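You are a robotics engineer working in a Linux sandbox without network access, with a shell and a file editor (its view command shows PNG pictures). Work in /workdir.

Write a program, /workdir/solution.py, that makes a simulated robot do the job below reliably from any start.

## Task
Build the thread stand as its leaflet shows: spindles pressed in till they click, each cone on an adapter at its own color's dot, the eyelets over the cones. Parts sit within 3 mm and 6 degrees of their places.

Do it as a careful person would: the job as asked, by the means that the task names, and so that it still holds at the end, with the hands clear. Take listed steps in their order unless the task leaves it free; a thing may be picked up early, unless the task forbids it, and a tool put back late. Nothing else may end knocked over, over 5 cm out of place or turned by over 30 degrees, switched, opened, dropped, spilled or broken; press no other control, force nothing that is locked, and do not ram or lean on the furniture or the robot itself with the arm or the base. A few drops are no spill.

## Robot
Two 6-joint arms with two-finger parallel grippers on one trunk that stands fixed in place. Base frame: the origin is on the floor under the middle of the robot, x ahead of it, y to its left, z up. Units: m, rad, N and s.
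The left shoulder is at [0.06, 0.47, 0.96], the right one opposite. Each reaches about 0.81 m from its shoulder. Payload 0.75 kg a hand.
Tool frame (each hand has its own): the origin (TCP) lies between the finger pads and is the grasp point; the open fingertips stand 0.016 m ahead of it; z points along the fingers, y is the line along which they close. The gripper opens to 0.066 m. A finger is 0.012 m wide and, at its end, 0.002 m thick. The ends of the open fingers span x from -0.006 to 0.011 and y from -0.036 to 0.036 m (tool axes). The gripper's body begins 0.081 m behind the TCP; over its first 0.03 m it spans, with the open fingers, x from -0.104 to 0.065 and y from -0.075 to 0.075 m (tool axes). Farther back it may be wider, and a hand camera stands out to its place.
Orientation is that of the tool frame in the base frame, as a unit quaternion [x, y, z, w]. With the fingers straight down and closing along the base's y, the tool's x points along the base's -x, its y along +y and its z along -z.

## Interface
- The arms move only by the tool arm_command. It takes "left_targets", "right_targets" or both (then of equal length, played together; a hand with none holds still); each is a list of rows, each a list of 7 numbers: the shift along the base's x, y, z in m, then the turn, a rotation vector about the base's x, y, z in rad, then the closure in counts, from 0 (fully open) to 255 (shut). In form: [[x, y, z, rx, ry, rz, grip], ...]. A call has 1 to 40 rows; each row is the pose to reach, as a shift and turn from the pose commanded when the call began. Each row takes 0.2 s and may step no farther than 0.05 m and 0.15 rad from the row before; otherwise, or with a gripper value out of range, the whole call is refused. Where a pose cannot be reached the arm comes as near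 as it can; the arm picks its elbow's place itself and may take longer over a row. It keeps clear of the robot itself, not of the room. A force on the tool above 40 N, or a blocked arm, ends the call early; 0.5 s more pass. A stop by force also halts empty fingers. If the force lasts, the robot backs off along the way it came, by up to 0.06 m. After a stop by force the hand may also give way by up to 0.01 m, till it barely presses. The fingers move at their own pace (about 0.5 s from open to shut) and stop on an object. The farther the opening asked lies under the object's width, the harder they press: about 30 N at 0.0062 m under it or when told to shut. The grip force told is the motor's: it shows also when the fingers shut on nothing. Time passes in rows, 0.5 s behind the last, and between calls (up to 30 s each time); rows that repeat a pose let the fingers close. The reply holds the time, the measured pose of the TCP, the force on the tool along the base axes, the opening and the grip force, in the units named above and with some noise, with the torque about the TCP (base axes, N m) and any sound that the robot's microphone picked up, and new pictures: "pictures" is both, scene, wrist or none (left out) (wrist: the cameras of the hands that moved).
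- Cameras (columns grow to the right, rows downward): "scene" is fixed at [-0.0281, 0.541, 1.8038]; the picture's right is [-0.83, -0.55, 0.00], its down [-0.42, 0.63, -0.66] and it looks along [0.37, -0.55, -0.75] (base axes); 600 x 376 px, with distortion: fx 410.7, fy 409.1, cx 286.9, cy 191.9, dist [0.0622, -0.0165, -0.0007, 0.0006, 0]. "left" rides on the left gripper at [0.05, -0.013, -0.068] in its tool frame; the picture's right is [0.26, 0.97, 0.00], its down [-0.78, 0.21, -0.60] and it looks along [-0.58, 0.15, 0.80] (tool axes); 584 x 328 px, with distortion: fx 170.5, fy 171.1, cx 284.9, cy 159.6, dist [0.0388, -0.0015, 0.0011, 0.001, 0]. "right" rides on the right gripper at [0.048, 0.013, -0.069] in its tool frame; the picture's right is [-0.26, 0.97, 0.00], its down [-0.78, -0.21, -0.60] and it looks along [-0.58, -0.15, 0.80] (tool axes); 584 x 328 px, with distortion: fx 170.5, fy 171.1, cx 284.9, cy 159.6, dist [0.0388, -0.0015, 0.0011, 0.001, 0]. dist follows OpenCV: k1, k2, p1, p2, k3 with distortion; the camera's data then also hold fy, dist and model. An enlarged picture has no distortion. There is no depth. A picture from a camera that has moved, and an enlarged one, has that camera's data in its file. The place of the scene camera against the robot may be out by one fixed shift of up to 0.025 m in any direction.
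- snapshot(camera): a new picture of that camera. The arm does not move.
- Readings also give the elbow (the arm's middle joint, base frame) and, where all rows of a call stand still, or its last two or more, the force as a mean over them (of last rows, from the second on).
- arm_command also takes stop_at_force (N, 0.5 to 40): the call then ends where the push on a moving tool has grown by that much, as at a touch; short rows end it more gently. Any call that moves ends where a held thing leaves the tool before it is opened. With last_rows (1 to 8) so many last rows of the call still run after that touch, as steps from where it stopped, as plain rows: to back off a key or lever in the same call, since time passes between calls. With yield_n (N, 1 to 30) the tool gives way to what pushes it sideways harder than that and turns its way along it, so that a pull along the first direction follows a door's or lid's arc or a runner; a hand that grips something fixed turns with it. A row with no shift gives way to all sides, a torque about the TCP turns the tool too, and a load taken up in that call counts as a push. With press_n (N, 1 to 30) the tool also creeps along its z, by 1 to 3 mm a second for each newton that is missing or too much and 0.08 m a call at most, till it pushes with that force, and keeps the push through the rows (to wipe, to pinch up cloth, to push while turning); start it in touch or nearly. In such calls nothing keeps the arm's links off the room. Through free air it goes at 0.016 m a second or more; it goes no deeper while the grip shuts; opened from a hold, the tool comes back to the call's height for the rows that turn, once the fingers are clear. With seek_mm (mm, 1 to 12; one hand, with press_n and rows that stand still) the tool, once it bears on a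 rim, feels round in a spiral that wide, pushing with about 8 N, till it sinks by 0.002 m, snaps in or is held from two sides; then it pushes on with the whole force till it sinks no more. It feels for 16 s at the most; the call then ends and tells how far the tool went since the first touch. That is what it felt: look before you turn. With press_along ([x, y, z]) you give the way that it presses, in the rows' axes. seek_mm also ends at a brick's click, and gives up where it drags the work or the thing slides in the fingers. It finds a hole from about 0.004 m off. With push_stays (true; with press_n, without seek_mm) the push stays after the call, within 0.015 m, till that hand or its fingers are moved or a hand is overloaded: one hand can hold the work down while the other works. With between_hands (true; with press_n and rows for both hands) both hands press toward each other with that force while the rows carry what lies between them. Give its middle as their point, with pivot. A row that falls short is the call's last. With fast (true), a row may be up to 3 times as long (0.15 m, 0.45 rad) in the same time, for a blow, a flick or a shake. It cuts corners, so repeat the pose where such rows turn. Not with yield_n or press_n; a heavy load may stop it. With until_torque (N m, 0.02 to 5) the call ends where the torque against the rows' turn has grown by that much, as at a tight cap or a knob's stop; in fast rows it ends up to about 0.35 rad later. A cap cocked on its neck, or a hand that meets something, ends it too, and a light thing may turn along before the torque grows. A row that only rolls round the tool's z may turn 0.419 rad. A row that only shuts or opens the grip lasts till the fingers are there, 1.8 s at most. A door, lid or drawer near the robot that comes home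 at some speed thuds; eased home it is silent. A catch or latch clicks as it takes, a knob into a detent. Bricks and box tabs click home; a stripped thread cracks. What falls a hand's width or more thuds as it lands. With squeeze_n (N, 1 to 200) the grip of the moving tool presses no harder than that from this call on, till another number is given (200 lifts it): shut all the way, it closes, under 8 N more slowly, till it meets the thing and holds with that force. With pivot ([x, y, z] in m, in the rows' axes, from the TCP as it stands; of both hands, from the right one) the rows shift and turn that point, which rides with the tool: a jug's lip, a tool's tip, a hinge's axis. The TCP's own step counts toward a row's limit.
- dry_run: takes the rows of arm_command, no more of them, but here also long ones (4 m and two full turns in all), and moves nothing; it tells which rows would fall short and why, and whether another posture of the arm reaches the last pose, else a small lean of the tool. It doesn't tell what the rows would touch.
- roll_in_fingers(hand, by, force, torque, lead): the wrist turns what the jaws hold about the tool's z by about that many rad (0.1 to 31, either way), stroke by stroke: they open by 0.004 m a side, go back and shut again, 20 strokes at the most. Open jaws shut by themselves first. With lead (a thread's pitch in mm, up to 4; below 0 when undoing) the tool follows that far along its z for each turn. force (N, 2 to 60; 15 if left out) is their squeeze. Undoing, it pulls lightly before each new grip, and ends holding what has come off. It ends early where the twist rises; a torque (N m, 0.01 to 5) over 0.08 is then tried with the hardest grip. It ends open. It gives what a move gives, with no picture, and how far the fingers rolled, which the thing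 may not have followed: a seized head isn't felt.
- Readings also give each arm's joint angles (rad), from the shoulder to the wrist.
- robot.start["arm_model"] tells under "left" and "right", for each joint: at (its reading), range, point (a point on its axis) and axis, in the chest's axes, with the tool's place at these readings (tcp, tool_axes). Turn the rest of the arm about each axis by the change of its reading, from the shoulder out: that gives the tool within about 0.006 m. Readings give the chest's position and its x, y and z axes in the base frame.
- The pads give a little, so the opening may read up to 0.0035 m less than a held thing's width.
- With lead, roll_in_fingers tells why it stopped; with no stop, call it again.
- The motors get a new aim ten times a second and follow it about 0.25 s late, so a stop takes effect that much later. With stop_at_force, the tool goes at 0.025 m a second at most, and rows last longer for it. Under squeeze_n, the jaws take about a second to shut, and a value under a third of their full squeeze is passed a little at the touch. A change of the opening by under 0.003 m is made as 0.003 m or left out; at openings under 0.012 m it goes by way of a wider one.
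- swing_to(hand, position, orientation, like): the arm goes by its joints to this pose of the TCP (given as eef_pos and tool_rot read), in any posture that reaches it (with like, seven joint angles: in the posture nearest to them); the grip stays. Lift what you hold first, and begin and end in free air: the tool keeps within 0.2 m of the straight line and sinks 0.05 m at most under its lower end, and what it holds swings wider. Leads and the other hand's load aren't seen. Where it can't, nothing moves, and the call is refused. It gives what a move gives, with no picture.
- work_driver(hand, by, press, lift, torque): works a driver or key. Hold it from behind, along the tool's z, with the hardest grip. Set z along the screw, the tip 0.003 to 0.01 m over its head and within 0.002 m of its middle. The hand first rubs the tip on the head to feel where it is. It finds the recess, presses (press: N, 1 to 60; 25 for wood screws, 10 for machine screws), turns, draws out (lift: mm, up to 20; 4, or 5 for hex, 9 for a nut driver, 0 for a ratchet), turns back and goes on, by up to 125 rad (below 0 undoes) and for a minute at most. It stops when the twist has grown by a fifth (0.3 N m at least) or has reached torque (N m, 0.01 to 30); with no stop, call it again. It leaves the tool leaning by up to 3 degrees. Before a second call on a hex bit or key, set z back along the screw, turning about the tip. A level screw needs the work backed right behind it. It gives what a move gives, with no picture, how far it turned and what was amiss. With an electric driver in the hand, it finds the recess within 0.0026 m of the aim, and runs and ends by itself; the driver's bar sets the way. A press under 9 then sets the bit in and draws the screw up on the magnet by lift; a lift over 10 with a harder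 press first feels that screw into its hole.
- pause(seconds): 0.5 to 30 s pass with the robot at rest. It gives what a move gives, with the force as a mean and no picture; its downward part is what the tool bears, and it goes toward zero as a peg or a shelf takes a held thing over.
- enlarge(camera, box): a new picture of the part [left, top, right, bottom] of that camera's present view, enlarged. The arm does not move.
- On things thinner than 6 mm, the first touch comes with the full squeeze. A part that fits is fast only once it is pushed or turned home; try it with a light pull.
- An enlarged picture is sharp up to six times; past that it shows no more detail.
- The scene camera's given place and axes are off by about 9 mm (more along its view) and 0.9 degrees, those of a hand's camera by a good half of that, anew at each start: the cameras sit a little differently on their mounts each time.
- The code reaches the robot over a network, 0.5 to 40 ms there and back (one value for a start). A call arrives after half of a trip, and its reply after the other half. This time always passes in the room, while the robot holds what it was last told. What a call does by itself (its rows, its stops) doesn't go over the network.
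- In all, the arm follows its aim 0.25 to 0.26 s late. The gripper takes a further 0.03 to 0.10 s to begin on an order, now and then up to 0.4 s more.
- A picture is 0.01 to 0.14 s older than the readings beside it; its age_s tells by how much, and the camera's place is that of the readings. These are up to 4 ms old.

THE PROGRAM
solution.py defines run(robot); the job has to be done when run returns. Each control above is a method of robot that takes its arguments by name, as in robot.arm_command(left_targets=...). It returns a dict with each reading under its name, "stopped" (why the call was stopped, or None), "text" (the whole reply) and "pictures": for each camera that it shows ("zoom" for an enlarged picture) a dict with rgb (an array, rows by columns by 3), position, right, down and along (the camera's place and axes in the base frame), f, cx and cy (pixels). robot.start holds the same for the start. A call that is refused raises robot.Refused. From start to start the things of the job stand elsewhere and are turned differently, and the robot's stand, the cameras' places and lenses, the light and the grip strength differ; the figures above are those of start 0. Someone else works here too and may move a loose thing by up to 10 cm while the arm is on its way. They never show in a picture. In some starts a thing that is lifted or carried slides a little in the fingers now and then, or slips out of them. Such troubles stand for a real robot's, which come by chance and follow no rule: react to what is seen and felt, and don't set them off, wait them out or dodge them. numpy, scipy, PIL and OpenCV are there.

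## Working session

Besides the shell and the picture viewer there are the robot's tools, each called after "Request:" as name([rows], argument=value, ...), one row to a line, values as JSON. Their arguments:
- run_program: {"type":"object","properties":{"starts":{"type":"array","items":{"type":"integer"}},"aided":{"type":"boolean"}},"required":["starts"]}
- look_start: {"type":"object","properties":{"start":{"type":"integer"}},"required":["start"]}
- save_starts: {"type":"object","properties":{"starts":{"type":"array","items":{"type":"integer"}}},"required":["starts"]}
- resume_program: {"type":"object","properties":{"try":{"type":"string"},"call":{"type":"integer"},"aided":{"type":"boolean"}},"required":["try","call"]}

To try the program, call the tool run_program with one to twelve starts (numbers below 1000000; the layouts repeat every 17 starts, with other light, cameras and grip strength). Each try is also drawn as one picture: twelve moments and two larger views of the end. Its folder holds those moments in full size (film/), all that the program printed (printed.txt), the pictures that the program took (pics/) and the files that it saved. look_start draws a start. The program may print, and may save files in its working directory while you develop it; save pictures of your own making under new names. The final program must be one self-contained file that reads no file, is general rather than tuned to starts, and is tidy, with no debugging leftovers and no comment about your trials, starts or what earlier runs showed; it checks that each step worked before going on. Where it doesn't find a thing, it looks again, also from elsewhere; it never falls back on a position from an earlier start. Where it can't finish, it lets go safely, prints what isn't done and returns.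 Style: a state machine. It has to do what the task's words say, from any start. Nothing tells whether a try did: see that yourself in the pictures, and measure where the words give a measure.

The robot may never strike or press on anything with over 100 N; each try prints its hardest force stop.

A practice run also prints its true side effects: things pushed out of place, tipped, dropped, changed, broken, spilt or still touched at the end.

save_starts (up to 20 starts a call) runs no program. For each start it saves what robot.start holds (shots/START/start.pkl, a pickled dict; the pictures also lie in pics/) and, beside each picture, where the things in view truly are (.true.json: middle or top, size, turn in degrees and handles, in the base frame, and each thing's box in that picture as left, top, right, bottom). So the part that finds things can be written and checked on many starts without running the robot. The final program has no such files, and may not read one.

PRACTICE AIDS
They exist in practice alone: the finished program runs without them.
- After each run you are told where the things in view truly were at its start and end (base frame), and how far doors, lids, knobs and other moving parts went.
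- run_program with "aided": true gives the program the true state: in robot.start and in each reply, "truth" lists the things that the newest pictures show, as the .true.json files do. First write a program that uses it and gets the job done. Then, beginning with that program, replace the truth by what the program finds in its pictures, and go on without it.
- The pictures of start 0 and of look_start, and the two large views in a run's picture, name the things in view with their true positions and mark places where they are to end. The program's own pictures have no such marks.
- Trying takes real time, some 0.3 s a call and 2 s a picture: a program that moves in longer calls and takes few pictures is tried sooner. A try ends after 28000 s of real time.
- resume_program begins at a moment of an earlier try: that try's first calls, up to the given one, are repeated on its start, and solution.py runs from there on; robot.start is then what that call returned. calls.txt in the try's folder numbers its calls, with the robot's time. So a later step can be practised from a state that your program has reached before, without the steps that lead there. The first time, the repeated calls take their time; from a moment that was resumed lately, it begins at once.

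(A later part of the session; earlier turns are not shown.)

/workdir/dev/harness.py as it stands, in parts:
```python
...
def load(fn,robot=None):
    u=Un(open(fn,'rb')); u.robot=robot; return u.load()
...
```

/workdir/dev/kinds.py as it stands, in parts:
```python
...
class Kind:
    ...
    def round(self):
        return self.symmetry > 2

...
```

```bash
cd /workdir; grep -h "glide miss" runs/020_start9/log.txt | head -45; grep -h travel runs/020_start9/log.txt | cut -c1-220
```

```text
      glide miss [-0.2  2.2  0.6  0.5  0.   0.2]
      glide miss [ 1.   0.6  1.9 -0.1 -0.5  0.2]
      glide miss [-0.6  0.4 -0.6 -0.   0.2  0.1]
      glide miss [-0.4  1.   1.3  0.1  0.   0.2]
      glide miss [ 0.1  0.7 -1.8  0.2  0.   0.2]
      glide miss [-0.3 -0.9  0.6 -0.   0.2 -0.2]
      glide miss [ 0.4 -0.1  1.2  0.2 -0.1 -0.1]
      glide miss [ 0.1 -1.1 -0.6 -0.3 -0.  -0.1]
      glide miss [ 1.3  0.8 -1.  -0.2  0.1  0. ]
      glide miss [ 0.5  0.5 -1.2  0.   0.   0. ]
      glide miss [ 0.6  0.3  1.1  0.1 -0.1 -0. ]
      glide miss [ 0.5 -0.1 -1.9  0.   0.  -0.2]
      glide miss [-0.2 -0.4  0.4  0.2 -0.1 -0.3]
      glide miss [-0.7 -0.2  0.1 -0.  -0.1  0. ]
      glide miss [-0.5  1.1  0.2  0.1  0.1  0.3]
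      glide miss [-0.6  0.9  1.   0.3  0.1  0.1]
      glide miss [-0.5 -0.6 -0.5 -0.3  0.1  0.1]
      glide miss [-1.1  0.9 -1.1  0.1  0.1  0.4]
      glide miss [-0.2 -0.3 -1.3  0.  -0.1  0. ]
      glide miss [-0.7 -0.5 -1.9 -0.2  0.4 -0. ]
      glide miss [ 0.6 -0.1  1.4  0.  -0.1 -0.2]
      glide miss [-0.2 -0.5  0.2  0.1 -0.1 -0.4]
      glide miss [-0.1 -0.2  3.   0.1 -0.4  0. ]
      glide miss [-0.7 -0.5 -0.5 -0.2  0.1  0.2]
      glide miss [ 0.9  0.   1.3 -0.  -0.2  0.1]
      glide miss [-0.5  0.2 -2.  -0.2  0.1  0.1]
      glide miss [ 1.6  0.8  0.4 -0.  -0.4  0.1]
      glide miss [-0.2 -2.2  1.6 -0.  -0.1 -0.5]
      glide miss [ 1.2 -0.6  0.  -0.2 -0.1 -0.1]
      glide miss [-0.7 -0.8  0.3  0.1 -0.  -0.1]
      glide miss [-1.  -1.1  1.3  0.   0.1 -0.1]
      glide miss [-0.1 -1.1  1.  -0.1  0.  -0.3]
      glide miss [-0.3  0.4  0.9 -0.2 -0.   0. ]
      glide miss [-1.1  0.6 -3.1 -0.3  0.4  0.2]
      glide miss [ 0.1  0.3 -1.2  0.3  0.  -0.1]
      glide miss [ 0.5  1.   0.4  0.2 -0.1  0.3]
      glide miss [-0.6  0.7 -0.   0.2 -0.   0.1]
      glide miss [-0.2  0.9 -0.5  0.2 -0.1  0.2]
      glide miss [-0.8 -1.3 -2.7 -0.5  0.4 -0.1]
      glide miss [-0.   0.2  0.6 -0.1  0.2  0. ]
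      glide miss [-0.6 -0.2  1.9  0.1 -0.2 -0.2]
      glide miss [ 0.3  0.3  0.2 -0.  -0.1  0.1]
      glide miss [-0.2  0.1 -0.1 -0.  -0.1  0.1]
      glide miss [-0.5 -0.1 -0.2 -0.   0.1 -0.2]
      glide miss [-0.4  0.   0.3  0.  -0.1  0.1]
      travel 1 legs miss [ 0.4 -0.8 -2.6  0.   0.3 -0. ] q[ 0.89 -0.62  1.76  0.01  1.84 -0.01] off[0. 0. 0. 0. 0. 0.] st[1.2  0.96 0.77 1.   0.98 1.12]
      travel 2 legs miss [-1.1 -0.4 -1.2 -0.3  0.1 -0.3] q[ 0.45 -0.01  1.54 -0.45  0.88  0.61] off[0. 0. 0. 0. 0. 0.] st[1.07 0.98 0.91 0.86 1.05 0.87]
      travel 2 legs miss [ 0.4 -1.6 -1.1 -0.2  0.2 -0.3] q[ 0.41  0.09  1.41  0.2   0.84 -0.27] off[0. 0. 0. 0. 0. 0.] st[1.13 0.75 1.39 0.67 2.06 0.82]
      travel 2 legs miss [ 0.9 -1.   1.3  0.   0.1 -0.1] q[ 0.36  0.05  1.28  0.15  1.45 -0.39] off[0. 0. 0. 0. 0. 0.] st[1.09 0.86 1.57 0.4  2.4  0.57]
      travel 2 legs miss [ 0.4  2.3 -1.2 -0.  -0.   0.5] q[ 0.66  0.2   1.32 -0.79  1.1   1.09] off[0. 0. 0. 0. 0. 0.] st[1.11 0.96 1.44 0.46 2.41 0.59]
      travel 2 legs miss [ 1.   1.4  0.5  0.2 -0.  -0.1] q[ 0.41  0.2   1.07 -0.08  1.57  0.27] off[0. 0. 0. 0. 0. 0.] st[1.12 0.94 1.43 0.48 2.27 0.66]
      travel 2 legs miss [ 0.2  0.6 -7.  -0.5  0.7  0. ] q[ 0.54  0.45  0.83  0.19  1.24 -0.3 ] off[0. 0. 0. 0. 0. 0.] st[1.12 0.99 1.36 0.54 2.12 0.74]
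      travel 2 legs miss [-1.8  1.7 -0.4  0.1  0.2  0.2] q[ 0.45  0.04  1.48  0.63  0.99 -0.88] off[0. 0. 0. 0. 0. 0.] st[0.99 1.07 1.5  0.64 1.96 0.84]
      travel 2 legs miss [ 1.3  0.2 -0.8  0.   0.1 -0.1] q[ 0.44  0.26  0.99 -0.05  1.61  0.17] off[0. 0. 0. 0. 0. 0.] st[0.98 1.14 1.27 0.45 2.02 0.86]
      travel 2 legs miss [-0.2  2.5 -0.2 -0.2  0.1  0.3] q[ 0.52  0.24  1.09  0.12  1.29 -0.22] off[0. 0. 0. 0. 0. 0.] st[0.92 1.15 1.13 0.49 1.82 0.87]
      travel 2 legs miss [-0.8  1.4 -0.7  0.   0.2  0.1] q[ 0.56  0.23  1.09  0.02  1.32 -0.03] off[0. 0. 0. 0. 0. 0.] st[0.9  1.11 1.18 0.53 1.84 0.98]
```

```bash
cd /workdir; cat dev/vis.py
```

```text
from shapes import *
from collections import namedtuple

# ---------------------------------------------------------------- pictures

GAMMA = 2.2
BINS = 8

# Middle and tolerance of each material's warmth, hue and lightness (logarithms), against the table's.
PAINTS = {"table": ((0.00, 0.00, 0.0), (0.26, 0.10, 0.9)), "wood": ((0.03, -0.17, 0.35), (0.28, 0.09, 0.65)),
          "beige": ((-0.50, -0.10, 0.8), (0.16, 0.07, 0.6)), "grey": ((-0.77, 0.01, 0.3), (0.28, 0.10, 0.62)),
          "white": ((-0.70, 0.00, 1.0), (0.29, 0.09, 1.05)), "steel": ((-0.55, 0.04, 0.2), (0.40, 0.11, 1.3)),
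          "tan": ((-0.34, -0.09, 0.8), (0.20, 0.10, 0.55)), "black": ((-0.75, 0.00, -0.6), (0.35, 0.20, 1.0)),
          "mint": ((-0.70, -0.45, 0.5), (0.35, 0.28, 1.0)),
          "red": ((0.45, 1.00, -0.2), (0.60, 0.55, 1.2)), "yellow": ((0.65, -1.10, 0.7), (0.70, 0.60, 1.2)),
          "green": ((-0.95, -1.25, 0.4), (0.45, 0.55, 1.2)), "blue": ((-1.75, 0.16, 0.1), (0.55, 0.35, 1.2))}


class Picture:
    """One picture with its lens; `pose` is where its camera is taken to be."""

    def __init__(self, data):
        self.rgb = np.ascontiguousarray(data["rgb"])
        self.height, self.width = self.rgb.shape[:2]
        self.f = np.array([data["f"], data.get("fy", data["f"])], float)
        self.centre = np.array([data["cx"], data["cy"]], float) - 0.5
        self.dist = np.asarray(data.get("dist", np.zeros(5)), float)
        u, _, vt = np.linalg.svd(np.c_[data["right"], data["down"], data["along"]])
        self.pose = pose(u @ vt, data["position"])
        self.cast = np.float32([0.75, 0.0, 4.2])
        self.edge_maps, self.paint_maps = {}, {}

    @property
    def eye(self):
        return self.pose[:3, 3]

    @cached_property
    def light(self):
        """The picture in linear light, where a blurred edge keeps its true place."""
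        return cv2.GaussianBlur((self.rgb.astype(np.float32) / 255) ** GAMMA, (0, 0), 0.8)

    @cached_property
    def tone(self):
        """Warmth, hue and lightness of each pixel."""
        red, green, blue = np.moveaxis(np.log(cv2.GaussianBlur(self.rgb.astype(np.float32), (0, 0), 0.8) + 4), 2, 0)
        return np.dstack([red - blue, red + blue - 2 * green, green])

    def table_tone(self):
        """The tone of the table's top, if enough of it shows."""
        tone, (x, y) = self.tone[::4, ::4], self.footprint(4)
        bare = (x > 0.3) & (x < 0.7) & (np.abs(y) < 0.6) & (tone[..., 0] > 0.5) & (np.abs(tone[..., 1]) < 0.1)
        return np.median(tone[bare], axis=0) if bare.mean() > 0.03 else None

    def likeness(self, paint):
        """For each pixel, from 0 to 1, how much it looks like one of the materials named."""
        if paint not in self.paint_maps:
            misses = [cv2.transform(np.square(np.square((self.tone - (middle + self.cast)) / tolerance)), np.ones((1, 3)))
                      for middle, tolerance in np.float32([PAINTS[name] for name in paint.split()])]
            self.paint_maps[paint] = np.exp(-np.min(misses, axis=0))
        return self.paint_maps[paint]

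    def silhouette(self, shape, T):
        mask = np.zeros((self.height, self.width), np.uint8)
        for corners in shape.corners:
            points = apply(T, corners)
            points = points[(points - self.eye) @ self.pose[:3, 2] > 0.005]
            if len(points) > 2:
                cv2.fillConvexPoly(mask, cv2.convexHull(self.project(points).round().astype(np.int32)), 1)
        return mask > 0

    def project(self, points):
        local = apply(inv(self.pose), points)
        xy = (local[..., :2] / np.maximum(local[..., 2:], 1e-4)).clip(-3, 3)
        if self.dist.any():
            k1, k2, p1, p2, _ = self.dist
            x, y = xy[..., 0], xy[..., 1]
            r2 = x * x + y * y
            k = 1 + k1 * r2 + k2 * np.minimum(r2, 4) ** 2
            xy = np.stack([x * k + 2 * p1 * x * y + p2 * (r2 + 2 * x * x),
                           y * k + p1 * (r2 + 2 * y * y) + 2 * p2 * x * y], -1)
        return xy * self.f + self.centre

    def rays(self, pixels):
        bent = (np.asarray(pixels, float).reshape(-1, 2) - self.centre) / self.f
        xy = cv2.undistortPoints(bent[:, None], np.eye(3), self.dist)[:, 0]
        return unit(np.c_[xy, np.ones(len(xy))] @ self.pose[:3, :3].T)

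    def on_level(self, pixels, z):
        rays = self.rays(pixels)
        return self.eye + rays * ((z - self.eye[2]) / np.minimum(rays[:, 2], -1e-3))[:, None]

    def footprint(self, step):
        """Where the ray of every so-manieth pixel meets the table's level: its x and its y."""
        rows, columns = np.mgrid[:self.height:step, :self.width:step]
        return self.on_level(np.c_[columns.ravel(), rows.ravel()], TABLE).T[:2].reshape(2, *rows.shape)

    def over(self, front, back, right):
        """The pixels that look down onto the table's top between these edges."""
        x, y = self.footprint(4)
        within = ((x > front) & (x < back) & (y > right) & (y < 0.6)).astype(np.uint8)
        return cv2.resize(within, (self.width, self.height)) > 0

    def inside(self, pixels, margin=0):
        return ((pixels >= margin) & (pixels <= (self.width - 1 - margin, self.height - 1 - margin))).all(-1)

    def find_edges(self, pixels, normals, reach):
        """Offset along each normal to the best edge within reach (pixels), and that edge's strength."""
        n = int(np.ceil(reach)) + 2
        s = np.arange(-n, n + 1)
        line = pixels[:, None] + normals[:, None] * s[:, None]
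        side = normals[:, None, ::-1] * (1.5, -1.5)
        profile = sum(sample(self.light, line + k * side) for k in (-1, 0, 1)) / 3
        slope = np.linalg.norm(profile[:, 2:] - profile[:, :-2], axis=2)
        shade = 255 * profile ** (1 / GAMMA)
        strength = np.linalg.norm(shade[:, 3:-1] - shade[:, 1:-3], axis=2) / 2
        peak = (slope[:, 1:-1] >= slope[:, :-2]) & (slope[:, 1:-1] >= slope[:, 2:])
        worth = peak * np.sqrt(strength) * np.exp(-0.5 * (s[2:-2] / (0.6 * reach)) ** 2)
        k, rows = worth.argmax(1), np.arange(len(pixels))
        a, b, c = slope[rows, k], slope[rows, k + 1], slope[rows, k + 2]
        fine = (0.5 * (a - c) / np.minimum(a - 2 * b + c, -1e-9)).clip(-0.5, 0.5)
        return s[k + 2] + fine, strength[rows, k] * (worth.max(1) > 0)

    def edge_map(self, scale):
        """For each edge direction, how clearly such an edge lies within about `scale` pixels."""
        if scale not in self.edge_maps:
            small = cv2.resize(self.rgb.astype(np.float32), (self.width // scale, self.height // scale),
                               interpolation=cv2.INTER_AREA)
            small = cv2.GaussianBlur(small, (0, 0), 1.0 if scale == 1 else 0.6)
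            gx, gy = cv2.Sobel(small, cv2.CV_32F, 1, 0) / 8, cv2.Sobel(small, cv2.CV_32F, 0, 1) / 8
            xx, yy, xy = (gx * gx).sum(2), (gy * gy).sum(2), (gx * gy).sum(2)
            turn, power = 0.5 * np.arctan2(2 * xy, xx - yy), xx + yy
            clear = power / (power + 40 * scale ** 0.5)
            maps = np.array([cv2.GaussianBlur(clear * np.cos(turn - k * np.pi / BINS) ** 6, (0, 0), 0.8)
                             for k in range(BINS)], np.float32)
            self.edge_maps[scale] = np.pad(maps - 0.7 * maps.mean(0), ((0, 0), (1, 1), (1, 1)))
        return self.edge_maps[scale]

    def edge_score(self, pixels, bins, scale):
        maps = self.edge_map(scale)
        ratio = np.array([maps.shape[2] - 2, maps.shape[1] - 2]) / (self.width, self.height)
        cell = ((pixels + 0.5) * ratio + 1).clip(0, (maps.shape[2] - 1, maps.shape[1] - 1)).astype(int)
        return maps[bins, cell[..., 1], cell[..., 0]]


def sample(image, pixels):
    """The image's values at the pixels (any array that ends in column and row)."""
    pixels = np.asarray(pixels, np.float32)
    grid = pixels.reshape(-1, pixels.shape[-2], 2)
    out = cv2.remap(image, grid, None, cv2.INTER_LINEAR, borderMode=cv2.BORDER_REPLICATE)
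    return out.reshape(pixels.shape[:-1] + image.shape[2:])


def mosaic(whole, parts, region):
    """The data of one large picture of the region's points, stitched from a whole view and enlarged parts of it."""
    whole, tiles, f = Picture(whole), [Picture(part) for part in parts], min(part["f"] for part in parts)
    span = (whole.project(region).clip(0, (whole.width - 1, whole.height - 1)) - whole.centre) / whole.f
    low, high = span.min(0), span.max(0)
    x, y = np.meshgrid(*(np.arange(a, b, 1 / f) for a, b in zip(low, high)))
    points = apply(whole.pose, np.dstack([x, y, np.ones_like(x)]))
    ground = sample(whole.rgb.astype(np.float32), whole.project(points))
    total, weight = ground * 1e-3, 1e-3
    for tile in tiles:
        pixels = tile.project(points)
        share = np.minimum(pixels, (tile.width - 1, tile.height - 1) - pixels).min(2, keepdims=True).clip(0, 30)
        part, within = sample(tile.rgb.astype(np.float32), pixels), share[..., 0] > 0
        total = total + share * part * np.median((ground[within] + 1) / (part[within] + 1), axis=0)
        weight = weight + share
    return dict(parts[0], rgb=(total / weight).clip(0, 255).round().astype(np.uint8), f=f, fy=f,
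                cx=0.5 - low[0] * f, cy=0.5 - low[1] * f)


def grown(mask, pixels):
    return cv2.dilate(mask.astype(np.uint8), np.ones((2 * pixels + 1,) * 2)) > 0


def hidden_by(blockers, eye, points, slack=0.7 * MM):
    """Which points are hidden from the eye by any of the (shape, pose) pairs."""
    hidden = np.zeros(len(points), bool)
    rays = points - eye
    for shape, T in blockers:
        middle, radius = shape.ball
        to = apply(T, middle) - eye
        t = (rays @ to / (rays * rays).sum(1)).clip(0, 1)
        near = ~hidden & (np.linalg.norm(rays * t[:, None] - to, axis=1) < radius + slack)
        if near.any():
            back = inv(T)
            ahead = points[near] - unit(rays[near]) * 4 * slack
            hidden[near] = shape.hides(apply(back, eye), apply(back, ahead), slack)
    return hidden


# ---------------------------------------------------------------- fitting shapes to pictures

Outline = namedtuple("Outline", "points pixels normals weights")
Fit = namedtuple("Fit", "pose info support share cover")


def leverage_at(offset, axes):
    """Takes a shift and turn in the given axes to the shift and turn at a point `offset` from the pivot."""
    M = np.zeros((6, 6))
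    M[:3, :3] = M[3:, 3:] = axes
    M[:3, 3:] = np.cross(axes.T, offset).T
    return M


def spread(shifts, turns, axes=np.eye(3), pivot=(0, 0, 0)):
    """Covariance of a pose from its doubt along and about some axes, turning about an offset pivot."""
    M = leverage_at(-np.asarray(pivot, float), axes)
    doubt = np.r_[np.broadcast_to(shifts, 3), np.broadcast_to(turns, 3)]
    return M @ np.diag(np.maximum(doubt, 1e-5) ** 2) @ M.T


def outline(picture, shape, T, blockers):
    points, tangents, weights = shape.contour(apply(inv(T), picture.eye))
    points, tangents = apply(T, points), tangents @ T[:3, :3].T
    pixels = picture.project(points)
    shown = picture.inside(pixels, 3)
    shown[shown] = ~hidden_by(blockers, picture.eye, points[shown])
    points, pixels = points[shown], pixels[shown]
    step = picture.project(points + tangents[shown] * shape.step * MM * 0.1) - pixels
    crowding = np.minimum(1, np.linalg.norm(step, axis=1) * 10 / 2.5)
    return Outline(points, pixels, unit(step)[:, ::-1] * (1, -1), weights[shown] * crowding)


def leverage(picture, line, origin):
    """Pixels that each outline point moves along its normal for a shift or turn of the shape."""
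    slope = np.stack([((picture.project(line.points + e * 1e-5) - line.pixels) * line.normals).sum(1) / 1e-5
                      for e in np.eye(3)], 1)
    return np.c_[slope, np.cross(line.points - origin, slope)]


def core_in_view(picture, shape, T, blockers):
    points = apply(T, shape.core)
    return points[picture.inside(picture.project(points)) & ~hidden_by(blockers, picture.eye, points)]


def search(picture, shape, paint, T, cov, blockers, keep=3):
    """The few poses within the doubt `cov` of T that match the picture's edges and colours best."""
    line, core = outline(picture, shape, T, blockers), core_in_view(picture, shape, T, blockers)
    if len(line.points) < 12 or len(core) < 4:
        return [T]
    J = leverage(picture, line, T[:3, 3])
    blur = np.sqrt(((J @ cov) * J).sum(1).mean())
    if blur < 1.5:
        return [T]
    rng = np.random.default_rng(0)
    some = rng.permutation(len(line.points))[:110]
    arms = np.r_[line.points[some], rng.permutation(core)[:30]] - T[:3, 3]
    weights = line.weights[some] / line.weights[some].sum()
    bins = np.round(np.arctan2(line.normals[some, 1], line.normals[some, 0]) / np.pi * BINS).astype(int) % BINS
    root = np.linalg.cholesky(cov)
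    _, gain, modes = np.linalg.svd(J @ root / np.sqrt(len(J)), full_matrices=False)
    size = np.ptp(line.pixels, axis=0).max()
    scale = int(np.clip(2 ** np.round(np.log2(max(1, min(blur / 3, size / 24)))), 1, 8))
    tries = np.r_[np.zeros((1, 6)), rng.normal(size=(int(np.clip(150 * (blur / scale) ** 2, 400, 8000)), 6)) * 1.2]
    scales = [scale] + [s for s in (8, 4, 2, 1) if s <= scale] + [1]
    for level, scale in enumerate(scales):
        d = tries @ root.T
        pixels = picture.project(T[:3, 3] + d[:, None, :3]
                                 + arms @ Rotation.from_rotvec(d[:, 3:]).as_matrix().transpose(0, 2, 1))
        score = (picture.edge_score(pixels[:, :len(some)], bins, scale) @ weights - 0.002 * (tries ** 2).sum(1)
                 + 0.3 * sample(picture.likeness(paint), pixels[:, len(some):]).mean(1))
        last = level == len(scales) - 1
        best = distinct(tries, tries @ modes.T * gain, score, 3 if last else 0.7 * scale, keep if last else 24)
        jitter = rng.normal(size=(len(best), 40, 6)) * np.minimum(0.6, 0.55 * scale / gain) @ modes
        jitter[:, 0] = 0
        tries = (best[:, None] + jitter).reshape(-1, 6)
    return [moved(T, root @ b) for b in best]


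def distinct(items, places, scores, apart, count):
    """The items with the best scores, leaving out those whose place is near that of a better one."""
    order, chosen = np.argsort(-scores)[:600], []
    while len(order) and len(chosen) < count:
        chosen.append(order[0])
        order = order[np.linalg.norm(places[order] - places[order[0]], axis=1) > apart]
    return items[chosen]


def refine(picture, shape, paint, T, prior, cov, blockers):
    """Pull the shape's outline onto the nearest edges, held back by the prior pose and its doubt."""
    stiff = np.linalg.inv(cov)
    for reach in (5, 4, 3, 2.5, 2.5):
        line = outline(picture, shape, T, blockers)
        if not len(line.points):
            return Fit(prior, np.zeros((6, 6)), 0.0, 0.0, 0.0)
        J = leverage(picture, line, T[:3, 3])
        offset, strength = picture.find_edges(line.pixels, line.normals, reach)
        weights, pull, d = line.weights * ((strength - 1.5) / 4).clip(0, 1), stiff @ gap(prior, T), np.zeros(6)
        for width in (reach / 3, reach / 4.5, reach / 6):
            w = weights / (1 + ((offset - J @ d) / width) ** 2) ** 1.5
            info = J.T @ (J * w[:, None])
            d = np.linalg.solve(info + stiff, J.T @ (w * offset) + pull)
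        T = moved(T, d)
    support = weights @ np.exp(-0.5 * ((offset - J @ d) / 0.7) ** 2)
    core = core_in_view(picture, shape, T, blockers)
    cover = sample(picture.likeness(paint), picture.project(core)).mean() if len(core) else 0.0
    return Fit(T, info, support, support / max(line.weights.sum(), 1.0), cover)


def fit(picture, shape, paint, T, cov, blockers, keep=3):
    """The shape's pose near T that suits the picture best, with the evidence for it."""
    stiff = np.linalg.inv(cov)
    fits = [refine(picture, shape, paint, start, T, cov, blockers)
            for start in search(picture, shape, paint, T, cov, blockers, keep)]
    return max(fits, key=lambda f: merit(f) - 0.5 * gap(f.pose, T) @ stiff @ gap(f.pose, T))


def merit(found):
    return found.support * (found.share * found.cover) ** 0.5
```

```bash
cd /workdir; cat dev/shapes.py; cat dev/dbg.py dev/ov.py
```

```text
from geo import *
from functools import cached_property, lru_cache
from scipy.spatial import ConvexHull

# ---------------------------------------------------------------- shapes


class Shape:
    """A rigid thing as convex solids, sharp edges and round walls. Built in mm, kept in m."""

    def __init__(self, step=1.5, grain=5.0):
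        self.step, self.grain = step, grain
        self.solids, self.corners, self.walls, self.painted = [], [], [], slice(None)
        self.points, self.tangents, self.weights = np.zeros((0, 3)), np.zeros((0, 3)), np.zeros(0)

    def solid(self, corners):
        corners = np.asarray(corners, float) * MM
        self.solids.append(np.unique(ConvexHull(corners).equations.round(7), axis=0))
        self.corners.append(corners)
        return self

    def frustum(self, r0, z0, r1, z1, at=(0, 0), wall=True):
        a = np.linspace(0, 2 * np.pi, 20, endpoint=False)
        ring = np.c_[np.cos(a), np.sin(a)]
        self.solid(np.r_[np.c_[ring * r0 + at, z0 + 0 * a], np.c_[ring * r1 + at, z1 + 0 * a]])
        if wall:
            self.walls.append(np.r_[r0, z0, r1, z1, at] * MM)
        return self

    def box(self, lx, ly, z0, z1, at=(0, 0), corner=0.0):
        x, y, k = lx / 2, ly / 2, corner * 0.6
        return self.solid([(at[0] + sx * (x - dx), at[1] + sy * (y - dy), z) for sx in (-1, 1) for sy in (-1, 1)
                           for dx, dy in {(k, 0), (0, k)} for z in (z0, z1)])

    def edge(self, points, tangents, weight):
        self.points = np.r_[self.points, points * MM]
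        self.tangents = np.r_[self.tangents, unit(tangents)]
        self.weights = np.r_[self.weights, np.full(len(points), weight)]
        return self

    def line(self, a, b, weight=1.0, count=None):
        a, b = np.asarray(a, float), np.asarray(b, float)
        n = count or max(2, int(np.linalg.norm(b - a) / self.step))
        t = np.linspace(0, 1, n + 2)[1:-1, None]
        return self.edge(a + t * (b - a), np.tile(b - a, (n, 1)), weight)

    def circle(self, r, z, at=(0, 0), weight=1.0, count=None):
        a = np.linspace(0, 2 * np.pi, count or max(16, int(2 * np.pi * r / self.step)), endpoint=False)
        c, s = np.cos(a), np.sin(a)
        return self.edge(np.c_[at[0] + r * c, at[1] + r * s, z + 0 * a], np.c_[-s, c, 0 * a], weight)

    def outline(self, lx, ly, z, at=(0, 0), corner=0.0, weight=1.0, count=None):
        x, y = lx / 2, ly / 2
        for s in (-1, 1):
            self.line((at[0] - x + corner, at[1] + s * y, z), (at[0] + x - corner, at[1] + s * y, z), weight, count)
            self.line((at[0] + s * x, at[1] - y + corner, z), (at[0] + s * x, at[1] + y - corner, z), weight, count)
        return self

    def uprights(self, lx, ly, z0, z1, at=(0, 0), weight=1.0):
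        for sx in (-1, 1):
            for sy in (-1, 1):
                x, y = at[0] + sx * lx / 2, at[1] + sy * ly / 2
                self.line((x, y, z0), (x, y, z1), weight)
        return self

    @cached_property
    def vertices(self):
        return np.concatenate(self.corners)

    @cached_property
    def bounds(self):
        return self.vertices.min(0), self.vertices.max(0)

    @cached_property
    def ball(self):
        """Middle and radius of a ball round the whole shape."""
        middle = np.mean(self.bounds, axis=0)
        return middle, np.linalg.norm(self.vertices - middle, axis=1).max()

    @cached_property
    def cloud(self):
        """Points spread over the surface, about one grain apart."""
        points = [self.vertices]
        for corners in self.corners:
            for a, b, c in corners[ConvexHull(corners).simplices]:
                n = int(2 * max(np.linalg.norm(v) for v in (b - a, c - a, c - b)) / (self.grain * MM)) + 1
                u, v = np.mgrid[:n + 1, :n + 1].reshape(2, -1, 1) / n
                points.append((a + u * (b - a) + v * (c - a))[(u + v)[:, 0] < 1.001])
        points = np.concatenate(points)
        return points[np.unique(np.round(points / (self.grain * MM)), axis=0, return_index=True)[1]]

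    @cached_property
    def core(self):
        """Some points well inside the shape, where a picture must show its colour."""
        rng = np.random.default_rng(0)
        areas = np.array([ConvexHull(corners).area for corners in self.corners[self.painted]])
        points = []
        for corners, n in zip(self.corners[self.painted], np.round(72 * areas / areas.sum()).astype(int)):
            a, b = rng.choice(corners, (2, n))
            inset = min(0.2, 0.012 / self.ball[1])
            points.append((1 - inset) * (a + rng.random((n, 1)) ** 2 * (b - a)) + inset * corners.mean(0))
        return np.concatenate(points)

    def distance(self, points):
        """How far the points lie outside the shape (never overstated); negative inside."""
        return np.min([(points @ planes[:, :3].T + planes[:, 3]).max(-1) for planes in self.solids], axis=0)

    def hides(self, eye, points, slack=-0.15 * MM):
        """Which of the points lie behind one of the solids (grown by slack), seen from the eye."""
        hidden = np.zeros(len(points), bool)
        rays = points - eye
        for planes in self.solids:
            outside = planes[:, :3] @ eye + planes[:, 3] - slack
            rate = rays @ planes[:, :3].T
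            t = -outside / np.where(np.abs(rate) < 1e-12, 1e-12, rate)
            hidden |= np.where(rate < 0, t, 0).max(1) < np.where(rate >= 0, t, 1).min(1)
        return hidden

    def contour(self, eye):
        """Points, tangents and weights of the edges that show from the eye."""
        points, tangents, weights = [self.points], [self.tangents], [self.weights]
        for r0, z0, r1, z1, x, y in self.walls:
            ex, ey = eye[0] - x, eye[1] - y
            c = (r0 + (r1 - r0) / (z1 - z0) * (eye[2] - z0)) / max(np.hypot(ex, ey), 1e-9)
            if abs(c) >= 1:
                continue
            n = max(2, int(abs(z1 - z0) / MM / self.step))
            t = np.linspace(0, 1, n + 2)[1:-1, None]
            for a in np.arctan2(ey, ex) + np.array([-1, 1]) * np.arccos(c):
                low = np.array([x + r0 * np.cos(a), y + r0 * np.sin(a), z0])
                high = np.array([x + r1 * np.cos(a), y + r1 * np.sin(a), z1])
                points.append(low + t * (high - low))
                tangents.append(np.tile(unit(high - low), (n, 1)))
                weights.append(np.ones(n))
        points, tangents, weights = map(np.concatenate, (points, tangents, weights))
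        shown = ~self.hides(eye, points)
        return points[shown], tangents[shown], weights[shown]


TABLE = 0.909
PLATE_TOP = 0.018
HOLES = [np.array([-0.0139, y, PLATE_TOP]) for y in (0.099, 0.033, -0.033, -0.099)]
DOTS = [np.array([-0.0427, hole[1], 0.0185]) for hole in HOLES]
SOCKET_MOUTH = np.array([0.0342, 0.0, 0.038])
RACK_TOP = 0.028
RACK_HOLES = [np.array([0.0, y, RACK_TOP]) for y in (0.111, 0.053, -0.005, -0.063)]
RACK_SLOT = np.array([0.0, -0.118, 0.006])
PEG, FLANGE, SPINDLE_TOP = 0.011, 0.004, 0.064
ADAPTER_TOP, CONE_TOP = 0.026, 0.082
MAST_SHOULDER, MAST_TOP = 0.140, 0.158
FINGERTIP = np.array([0.0035, 0.0, 0.016])
OPEN = 0.066


def base_shape():
    s = Shape(5.0, 8.0).box(100, 264, 4, 18, corner=8).box(21.5, 38, 18, 38, (34.2, 0), 3)
    s.outline(100, 264, 18, corner=9).outline(100, 264, 4, corner=9, weight=0.4)
    for hole, dot in zip(HOLES, DOTS):
        s.circle(4.2, 18, hole[:2] / MM, count=20).circle(4.95, 18.5, dot[:2] / MM, count=20)
    return s.outline(21.5, 38, 38, (34.2, 0), 3, 0.6, 8).outline(8.8, 24.9, 38, (34.2, 0), count=8)


def rack_shape():
    s = Shape(5.0, 5.0).box(48, 290, 0, 28, corner=4)
    s.outline(48, 290, 28, corner=5).outline(48, 290, 0, corner=5, weight=0.4)
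    for hole in RACK_HOLES:
        s.circle(4.6, 28, hole[:2] / MM, count=20)
    return s


def spindle_shape():
    s = Shape(1.5, 3.0).frustum(4, -10, 4, 0).frustum(3, -11, 4, -10, wall=False).frustum(18, 0, 18, 4)
    s.frustum(5.5, 4, 5.5, 61).frustum(5.5, 61, 3.6, 64)
    return s.circle(3, -11, weight=0.4).circle(18, 0).circle(18, 4).circle(3.6, 64, weight=0.6)


def adapter_shape():
    s = Shape(1.5, 3.0).frustum(12.6, 0, 10.4, 26).circle(12.6, 0).circle(10.4, 26)
    return s.circle(5.9, 26).circle(5.9, 0)


def cone_shape():
    s = Shape(2.5, 4.0).frustum(23, 0, 23, 3).frustum(22, 3, 16.1, 70).frustum(16.1, 70, 15, 72, wall=False)
    s.painted = slice(1, 2)
    s.frustum(10.5, 72, 9.6, 82).circle(23, 0).circle(16.1, 70, weight=0.4)
    return s.circle(10.5, 72, weight=0.6).circle(9.6, 82).circle(6.35, 82).circle(13.3, 0)


def mast_shape():
    s = Shape(3.0, 4.0).box(8, 24, 0, 140).box(8, 14, 140, 156.5).box(5, 11, 156.5, 158)
    s.uprights(8, 24, 2, 140).outline(8, 24, 140, count=6).uprights(8, 14, 140, 156.5)
    return s.outline(5, 11, 158, weight=0.6, count=4).outline(5, 21, 0, count=6)


def bar_shape():
    s = Shape(3.0, 4.0).box(20, 32, 0, 16, corner=2).box(10, 208, 0, 6)
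    for z in (0, 16):
        s.outline(19.8, 31.8, z, corner=2, count=8).outline(8.6, 14.8, z, count=6)
    s.outline(9.9, 208, 6.3).outline(9.9, 208, 0.2, weight=0.5)
    for hole in HOLES:
        at = (-48.1, hole[1] / MM)
        s.frustum(6, 2, 6, 4.3, at, wall=False).box(38, 2.6, 2, 4.3, (-24, at[1]))
        s.circle(6, 4.3, at).circle(2.9, 4.3, at, count=10)
        for d in (-1.35, 1.35):
            s.line((-41, at[1] + d, 3.3), (-8, at[1] + d, 3.3), 0.6)
    return s


def turned_shape(step, *profile):
    """A round thing from its (radius, height) pairs."""
    s = Shape(step, 2 * step)
    for low, high in zip(profile, profile[1:]):
        s.frustum(*low, *high)
    return s.circle(*profile[0]).circle(*profile[-1])


def leaflet_shape():
    s = Shape(8.0, 20.0).solid([(x, y, z) for x, z in ((-93, 0), (96, 0), (42, 265)) for y in (-210, 210)])
    for x, z in ((-93, 0), (42, 265)):
        s.line((x, -210, z), (x, 210, z))
    return s.line((-93, -210, 0), (42, -210, 265)).line((-93, 210, 0), (42, 210, 265))


@lru_cache(maxsize=None)
def finger_shape(tenths):
    """Both fingers in the tool's frame, with the tips so many tenths of a mm apart."""
    s = Shape(1.5, 4.0)
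    for side in (-1, 1):
        def corner(near, outer, back):
            return (3.5 + (5 + 0.2 * back if near else -5 - 0.355 * back),
                    side * (tenths / 20 + (1.8 + 0.45 * back if outer else 0.1 * back)), 16 - back)
        root = [(x, side * (tenths / 20 + y), z) for x, z in ((-27, -56), (26, -56), (-17, -81), (17, -81))
                for y in (7, 29)]
        s.solid([corner(near, outer, back) for near in (0, 1) for outer in (0, 1) for back in (0, 52)])
        s.solid([corner(near, outer, 52) for near in (0, 1) for outer in (0, 1)] + root)
        for near, outer, weight in ((0, 0, 1), (0, 1, 1), (1, 1, 1), (1, 0, 0.5)):
            s.line(corner(near, outer, 0), corner(near, outer, 30), weight)
        s.line(corner(0, 0, 0), corner(1, 0, 0), 2.0, 8)
    return s


def fingers(width):
    return finger_shape(int(round(width / MM * 10)))


def palm_shape(side):
    """The rest of the hand: rail, hand camera, motor, the large camera on its stalk, and the wrist."""
    s = Shape(grain=8.0).box(44, 154, -113, -81).box(50, 24, -94, -68, (43, 13 if side == "right" else -13))
    s.box(70, 40, -150, -108, (-12, 0)).box(40, 20, -140, -118, (-58, 0)).box(60, 60, -225, -150)
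    return s.solid([(x, y, z) for x, z in ((-104, -97), (-118, -122), (-78, -143), (-62, -118)) for y in (-27, 27)])


BASE, RACK, SPINDLE, ADAPTER = base_shape(), rack_shape(), spindle_shape(), adapter_shape()
CONE, MAST, BAR = cone_shape(), mast_shape(), bar_shape()
LEAFLET, VASE = leaflet_shape(), turned_shape(5.0, (36, 0), (55, 65), (47, 110), (25, 155), (35, 201))
DISH, SPOOL = turned_shape(5.0, (32, 0), (58, 18), (70, 42)), turned_shape(2.0, (14, 0), (14, 42))
THIMBLE = turned_shape(1.5, (10, 0), (8, 18), (5, 22))
LINK = Shape(grain=15.0).frustum(45, -40, 45, 320)
PALM = {side: palm_shape(side) for side in ("left", "right")}
from vis import *
import pickle
def draw(pic,items,k=1,blockers=(),im=None,col=(255,0,255)):
    if im is None: im=cv2.resize(pic.rgb[...,::-1],None,fx=k,fy=k,interpolation=cv2.INTER_CUBIC)
    for shape,T in items:
        for u in outline(pic,shape,T,blockers).pixels:
            cv2.circle(im,(int(((u[0]+.5)*k-.5)*16),int(((u[1]+.5)*k-.5)*16)),12,col,-1,cv2.LINE_AA,4)
    return im
def sheet(ims,cols=3,out='/workdir/v/a.png',scale=1):
    H=max(i.shape[0] for i in ims);W=max(i.shape[1] for i in ims)
    c=[np.pad(i,((0,H-i.shape[0]),(0,W-i.shape[1]),(0,0))) for i in ims]
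    while len(c)%cols:c.append(np.zeros((H,W,3),np.uint8))
    m=np.vstack([np.hstack(c[k:k+cols]) for k in range(0,len(c),cols)])
    if scale!=1:m=cv2.resize(m,None,fx=scale,fy=scale,interpolation=cv2.INTER_AREA)
    cv2.imwrite(out,m)
def label(im,t):
    cv2.putText(im,t,(4,14),0,.45,(0,0,0),3); cv2.putText(im,t,(4,14),0,.45,(0,255,255),1); return im
def mmdeg(d): return np.round(np.asarray(d)*[1e3,1e3,1e3,57.3,57.3,57.3],1)
"""ov.py RUN COLS SCALE n n n... (or a-b) -> v/a.png"""
import sys,glob,cv2
from dbg import sheet
run=sorted(glob.glob(f'/workdir/runs/{sys.argv[1]}*'))[0]; fs=[]
for a in sys.argv[4:]:
    lo,hi=(a.split('-')*2)[:2]
    fs+=[f for f in sorted(glob.glob(run+'/ov/*.jpg')) if int(lo)<=int(f.split('/')[-1][:-4])<=int(hi)]
ims=[cv2.imread(f) for f in fs]; ims=[cv2.resize(i,None,fx=600/i.shape[1],fy=600/i.shape[1],interpolation=cv2.INTER_AREA) if i.shape[1]>600 and len(ims)>2 else i for i in ims]
sheet(ims,int(sys.argv[2]),scale=float(sys.argv[3]))
```

```bash
cd /workdir; cat > dev/g8.py <<'E'
import sys,re,numpy as np
for f in sys.argv[1:]:
    a=np.array([[float(x) for x in l.split('[')[1].split(']')[0].split()] for l in open(f) if 'glide miss' in l]).reshape(-1,9,6)
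    print(f); print(np.sqrt((a[:,:,:2]**2).sum(2).mean(0)).round(2), np.sqrt((a[:,:,2]**2).mean(0)).round(2))
E
python dev/g8.py runs/020_start*/log.txt
```

```text
runs/020_start5/log.txt
[1.58 1.15 1.14 0.81 1.43 1.08 1.02 0.79 0.96] [0.74 0.97 2.   1.38 2.07 1.01 1.58 1.6  1.46]
runs/020_start9/log.txt
[1.53 0.97 1.02 0.95 0.97 1.1  0.92 0.68 1.38] [1.66 1.32 1.19 1.04 1.49 0.82 1.57 1.19 0.95]
```

```bash
cd /workdir; ls shots | tr '\n' ' '; ls shots/0 shots/0/pics data; cat dev/s1.py dev/paper.py; python - <<'E'
import json,glob
t=json.load(open(glob.glob('/workdir/shots/0/pics/*scene*.true.json')[0])); print(str(t)[:900])
E
```

```text
0 1 10 11 12 13 14 15 16 2 3 4 5 6 7 8 9 data:
0.pkl
1.pkl
10.pkl
11.pkl
12.pkl
13.pkl
14.pkl
15.pkl
16.pkl
2.pkl
3.pkl
4.pkl
5.pkl
6.pkl
7.pkl
8.pkl
9.pkl
colours.pkl
sv5.pkl
sv7.pkl

shots/0:
pics
start.pkl

shots/0/pics:
000_left.json
000_left.png
000_left.true.json
000_right.json
000_right.png
000_right.true.json
000_scene.json
000_scene.png
000_scene.true.json
import os; os.environ['OMP_NUM_THREADS']=os.environ['OPENBLAS_NUM_THREADS']='1'
from dbg import *
from bench import *
import sys,time
cv2.setNumThreads(1)
np.set_printoptions(precision=2,suppress=True,linewidth=200)
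class Fake:
    def __init__(s,D): s.start=D['start']
NAMES={'thread stand base':'base','cone adapter':'adapter','flat mast':'mast','thread guide bar':'bar','cone spindle':'spindle','spindle rack':'rack','flower vase':'vase','thread stand leaflet':'leaflet','pin dish':'dish','spool of red thread':'spool','thimble':'thimble'}
def compare(b,truth):
    tr=[(NAMES.get(t['name'],t['name'].replace(' thread','')),t) for t in truth]; tr=[t for t in tr if t[0] in KINDS]
    ref=[t for n,t in tr if n=='base'][0]; base=b.one('base')
    off=np.array(ref['centre'][:2])-base.middle[:2] if base else 0
    out=[];used=set();worst=0
    for n,t in tr:
        c=[(np.linalg.norm(x.middle[:2]+off-t['centre'][:2]),i,x) for i,x in enumerate(b.things) if x.kind.name==n]
        if not c or min(c)[0]>.025: out.append('MISS '+n+str(t['centre'][:2])); continue
        d,i,x=min(c); used.add(i); tilt=angle(x.pose[:3,2],EZ)/DEG
        if abs(tilt-t['tilt'])>6: out.append(f"TILT {n} {tilt:.0f}/{t['tilt']}")
        if not x.kind.round and abs(wrap(yaw_of(x.pose)-(t['yaw']+90)*DEG))>4*DEG: out.append(f"YAW {n} {yaw_of(x.pose)/DEG:.0f}/{t['yaw']+90}")
        worst=max(worst,d)
    for i,x in enumerate(b.things):
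        if i not in used and (sum(n==x.kind.name for n,_ in tr)>=x.kind.count): out.append(f'FALSE {x.kind.name} {x.middle[:2]} q{x.quality:.2f}')
    for n,k in KINDS.items():
        if len(b.all(n))<k.count and not any(o.startswith('MISS '+n) for o in out): out.append('short '+n)
    return f'off {np.round(off*1e3)} worst {worst*1e3:.0f} '+'; '.join(out)
def show(b,cam,p):
    p.pose=cam.pose; im=None
    for t in b.things: im=draw(p,[t.solid],blockers=b.blockers(cam,t),im=im)
    return im if im is not None else p.rgb[...,::-1].copy()
REGION=np.array([(x,y,TABLE+z) for x,z in ((.28,0),(.62,.2),(.82,.27),(.85,0)) for y in (-.72,.42)])
import bench as BM
WHY=os.environ.get('WHY','').split(',')
def explain(self,camera,picture,kind,blob,known):
    if kind.name in WHY:
        bl=self.blockers(camera); G=self.guesses(picture,kind,blob,known)
        print(kind.name,'blob',blob.sum(),np.argwhere(blob).mean(0)[::-1],'guesses',len(G))
        for T in G:
            f=fit(picture,kind.shape,kind.paint,T,kind.doubt(T,0.002+0.06*kind.shape.ball[1]+2*kind.roughness)+camera.level_doubt(T[:3,3]),bl,2)
            print(f'   {T[:2,3]*1e3} yaw {yaw_of(T)/DEG:.0f} room {self.has_room(picture,kind,T,bl)} spill {spill(picture,kind,T):.2f} -> {f.pose[:2,3]*1e3} yaw {yaw_of(f.pose)/DEG:.0f} tilt {angle(f.pose[:3,2],EZ)/DEG:.0f} sh {f.share:.2f} cov {f.cover:.2f} sup {f.support:.0f} spill {spill(picture,kind,f.pose):.2f}')
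    return E0(self,camera,picture,kind,blob,known)
E0=Bench.explain; Bench.explain=explain
def one(L,verbose=False):
    D=pickle.load(open(f'../data/{L}.pkl','rb')); b=Bench(Fake(D)); t0=time.time()
    grid=np.array([(x,y,TABLE+.02) for x in np.arange(.3,.65,.03) for y in np.arange(-.68,.4,.03)])
    for a in b.arms:
        sg=1 if a.side=='left' else -1
        C=[np.array([w*sg,-.62,1.75,0,1.85,0]) for w in ((.3,.6,.9) if sg>0 else (0,-.3,-.6,-.9,-1.2))]
        a.reading=tool_at(a.side,C[int(np.argmin([hidden_by(a.body(q),b.overview.pose[:3,3],grid).sum() for q in C]))])
    c=b.overview; p=c.develop(D['log'][4][3]); b.find_table(p)
    p=c.develop(mosaic(D['log'][4][3],[D['log'][i][3] for i in (11,8,5,14,17)],REGION)); b.study(c,p); ims=[label(show(b,c,p),f'L{L}')]
    print(L,f'{time.time()-t0:.0f}s front {b.front:.3f} back {b.back:.3f} wall {b.wall:.3f}',compare(b,D['truth']),flush=True)
    if verbose: print([f'{t.kind.name} {t.quality:.2f}' for t in b.things])
    return ims
if __name__=='__main__':
    from multiprocessing import Pool
    Ls=[int(a) for a in sys.argv[1:]] or range(17)
    with Pool(2) as P: R=P.starmap(one,[(L,len(Ls)<4) for L in Ls],1)
    if len(Ls)<=4: sheet(sum(R,[]),2,scale=.8)
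"""dry planning of the whole job on recorded surveys"""
import s1; from s1 import *
from plan import *
import plan
def surveyed(L):
    D=pickle.load(open(f'../data/{L}.pkl','rb')); b=Bench(Fake(D))
    grid=np.array([(x,y,TABLE+.02) for x in np.arange(.3,.65,.03) for y in np.arange(-.68,.4,.03)])
    for a in b.arms:
        sg=1 if a.side=='left' else -1
        C=[np.array([w*sg,-.62,1.75,0,1.85,0]) for w in ((.3,.6,.9) if sg>0 else (0,-.3,-.6,-.9,-1.2))]
        a.reading=tool_at(a.side,C[int(np.argmin([hidden_by(a.body(q),b.overview.pose[:3,3],grid).sum() for q in C]))])
    c=b.overview; p=c.develop(D['log'][4][3]); b.find_table(p)
    b.study(c,c.develop(mosaic(D['log'][4][3],[D['log'][i][3] for i in (11,8,5,14,17)],REGION)))
    return D,b
def cached(L):
    fn=f'../data/sv{L}.pkl'
    if not os.path.exists(fn):
        D,b=surveyed(L); pickle.dump(([(t.kind.name,t.pose) for t in b.things],b.front,b.wall,D['start']),open(fn,'wb'))
    th,fr,wall,st=pickle.load(open(fn,'rb')); b=Bench(Fake({'start':st})); b.front,b.wall=fr,wall
    b.things=[Thing(b.belief,KINDS[n],T,spread(0,0)) for n,T in th]
    for a,w in zip(b.arms,(1.1,0)): a.reading=tool_at(a.side,tucked(w))
    return b
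def desc(g,kind):
    z=g.pose[:3,2]; pt=apply(g.pose,(PAD_MIDDLE,0,.006))
    return f"h{pt[2]*1e3:.0f} w{g.width*1e3:.0f} l{np.sign(-g.pose[2,0]+1e-9)*angle(z,-EZ)/DEG:.0f} c{g.cost:.1f}"
def go(b,arm,T,log):
    t=time.time(); q=joints_for(arm.side,T) if T.shape==(4,4) else T; r=route(space_for(b,arm),arm,q); arm.reading=tool_at(arm.side,q)
    log.append(f"r{len(r)-1 if r else 'FAIL'}"+(f'({time.time()-t:.0f}s)' if time.time()-t>2 else ''))
def paper(L):
    b=cached(L); base=b.one('base').pose; out=[f'== L{L}']
    jobs=[('spindle',shift(*h),PEG) for h in HOLES]+[('adapter',shift(*h)@shift(z=FLANGE),.06) for h in HOLES]+[(c+' cone',shift(*h)@shift(z=FLANGE),.06) for c,h in zip(COLOURS,HOLES)]+[('mast',shift(.0342,0,.018),.02),('bar',shift(.0342,0,.158),.018)]
    done=[]
    for name,S,lead in jobs:
        c=[t for t in b.all(name) if t not in done]
        if not c:
            t=Thing(b.belief,KINDS[name],base@S,spread(0,0)); b.things.append(t); done.append(t); out.append(f'{name}: unseen'); continue
        t0=time.time(); P=[Plan(b,t,base@S,lead) for t in c]; O=[p.picking(b.arms,.04) for p in P]; k=int(np.argmin([o.cost for o in O])); p,o,t=P[k],O[k],c[k]; log=[f'{name} tilt{angle(t.pose[:3,2],EZ)/DEG:.0f} {o.cost:.1f} {time.time()-t0:.0f}s']
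        if o.choice:
            arm,g=o.choice; log.append(arm.side[0]+' '+desc(g,t.kind)); arm.width=g.opening; go(b,arm,t.pose@g.pose@shift(z=-STAND_OFF),log)
            arm.reading=shift(z=.04)@t.pose@g.pose; arm.width=g.width; arm.load=t; t.put(inv(g.pose),spread(0,0),arm)
            for n in range(3):
                s=p.seating(g) if arm is p.fitter else NO_OPTION
                if s.choice is not None: break
                t0=time.time(); o=p.passing(arm,g)
                if not o.choice: log.append('PASS FAIL'); break
                M,g2=o.choice; tk=b.other(arm); log.append(f'| pass {o.cost:.1f} {time.time()-t0:.0f}s z{M[2,3]-TABLE:.2f} {desc(g2,t.kind)}'); go(b,arm,M@g.pose,log); tk.width=g2.opening; go(b,tk,M@g2.pose@shift(z=-STAND_OFF),log)
                tk.reading=M@g2.pose; tk.width=g2.width; arm.load=None; tk.load=t; t.put(inv(g2.pose),spread(0,0),tk); arm.reading=arm.reading@shift(z=-STAND_OFF); go(b,arm,tucked(1.1 if arm.side=='left' else 0),log); arm,g=tk,g2
            if s.choice is not None:
                log.append(f'| seat {s.cost:.1f} q{np.round(joints_for(arm.side,s.choice@g.pose),1)}'.replace('  ',' ')); go(b,arm,shift(z=lead+HOVER)@s.choice@g.pose,log); arm.reading=s.choice@g.pose@shift(z=-STAND_OFF)
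            arm.load=None
        else: log.append('PICK FAIL')
        t.put(base@S,spread(0,0)); done.append(t); out.append(' '.join(log))
    print('\n'.join(out),flush=True)
if __name__=='__main__':
    from multiprocessing import Pool
    with Pool(2) as P: P.map(paper,[int(a) for a in sys.argv[1:]] or range(17),1)
{'time_s': 0.0, 'things': [{'name': 'thread stand base', 'centre': [0.54, -0.229, 0.928], 'size': [0.264, 0.1, 0.038], 'yaw': -80.0, 'tilt': 0, 'foot_top_z': [0.909, 0.947], 'box': [238, 107, 302, 171]}, {'name': 'cone adapter', 'centre': [0.544, -0.033, 0.922], 'size': [0.025, 0.025, 0.026], 'yaw': -39.0, 'tilt': 0, 'foot_top_z': [0.909, 0.935], 'box': [226, 168, 236, 181]}, {'name': 'cone adapter', 'centre': [0.424, -0.166, 0.922], 'size': [0.025, 0.025, 0.026], 'yaw': 99.0, 'tilt': 0, 'foot_top_z': [0.909, 0.935], 'box': [288, 157, 296, 169]}, {'name': 'yellow thread cone', 'centre': [0.495, -0.42, 0.95], 'size': [0.046, 0.046, 0.082], 'yaw': -93.0, 'tilt': 0, 'foot_top_z': [0.909, 0.991], 'box': [309, 89, 323, 116]}, {'name': 'cone adapter', 'centre': [0.429, -0.25, 0.922], 'size': [0.025, 0.025, 0.026], 'yaw': 44.0, 'tilt': 0, 'foot_top_z': [0.909, 0.935], 'box': [302, 141, 310, 152
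```

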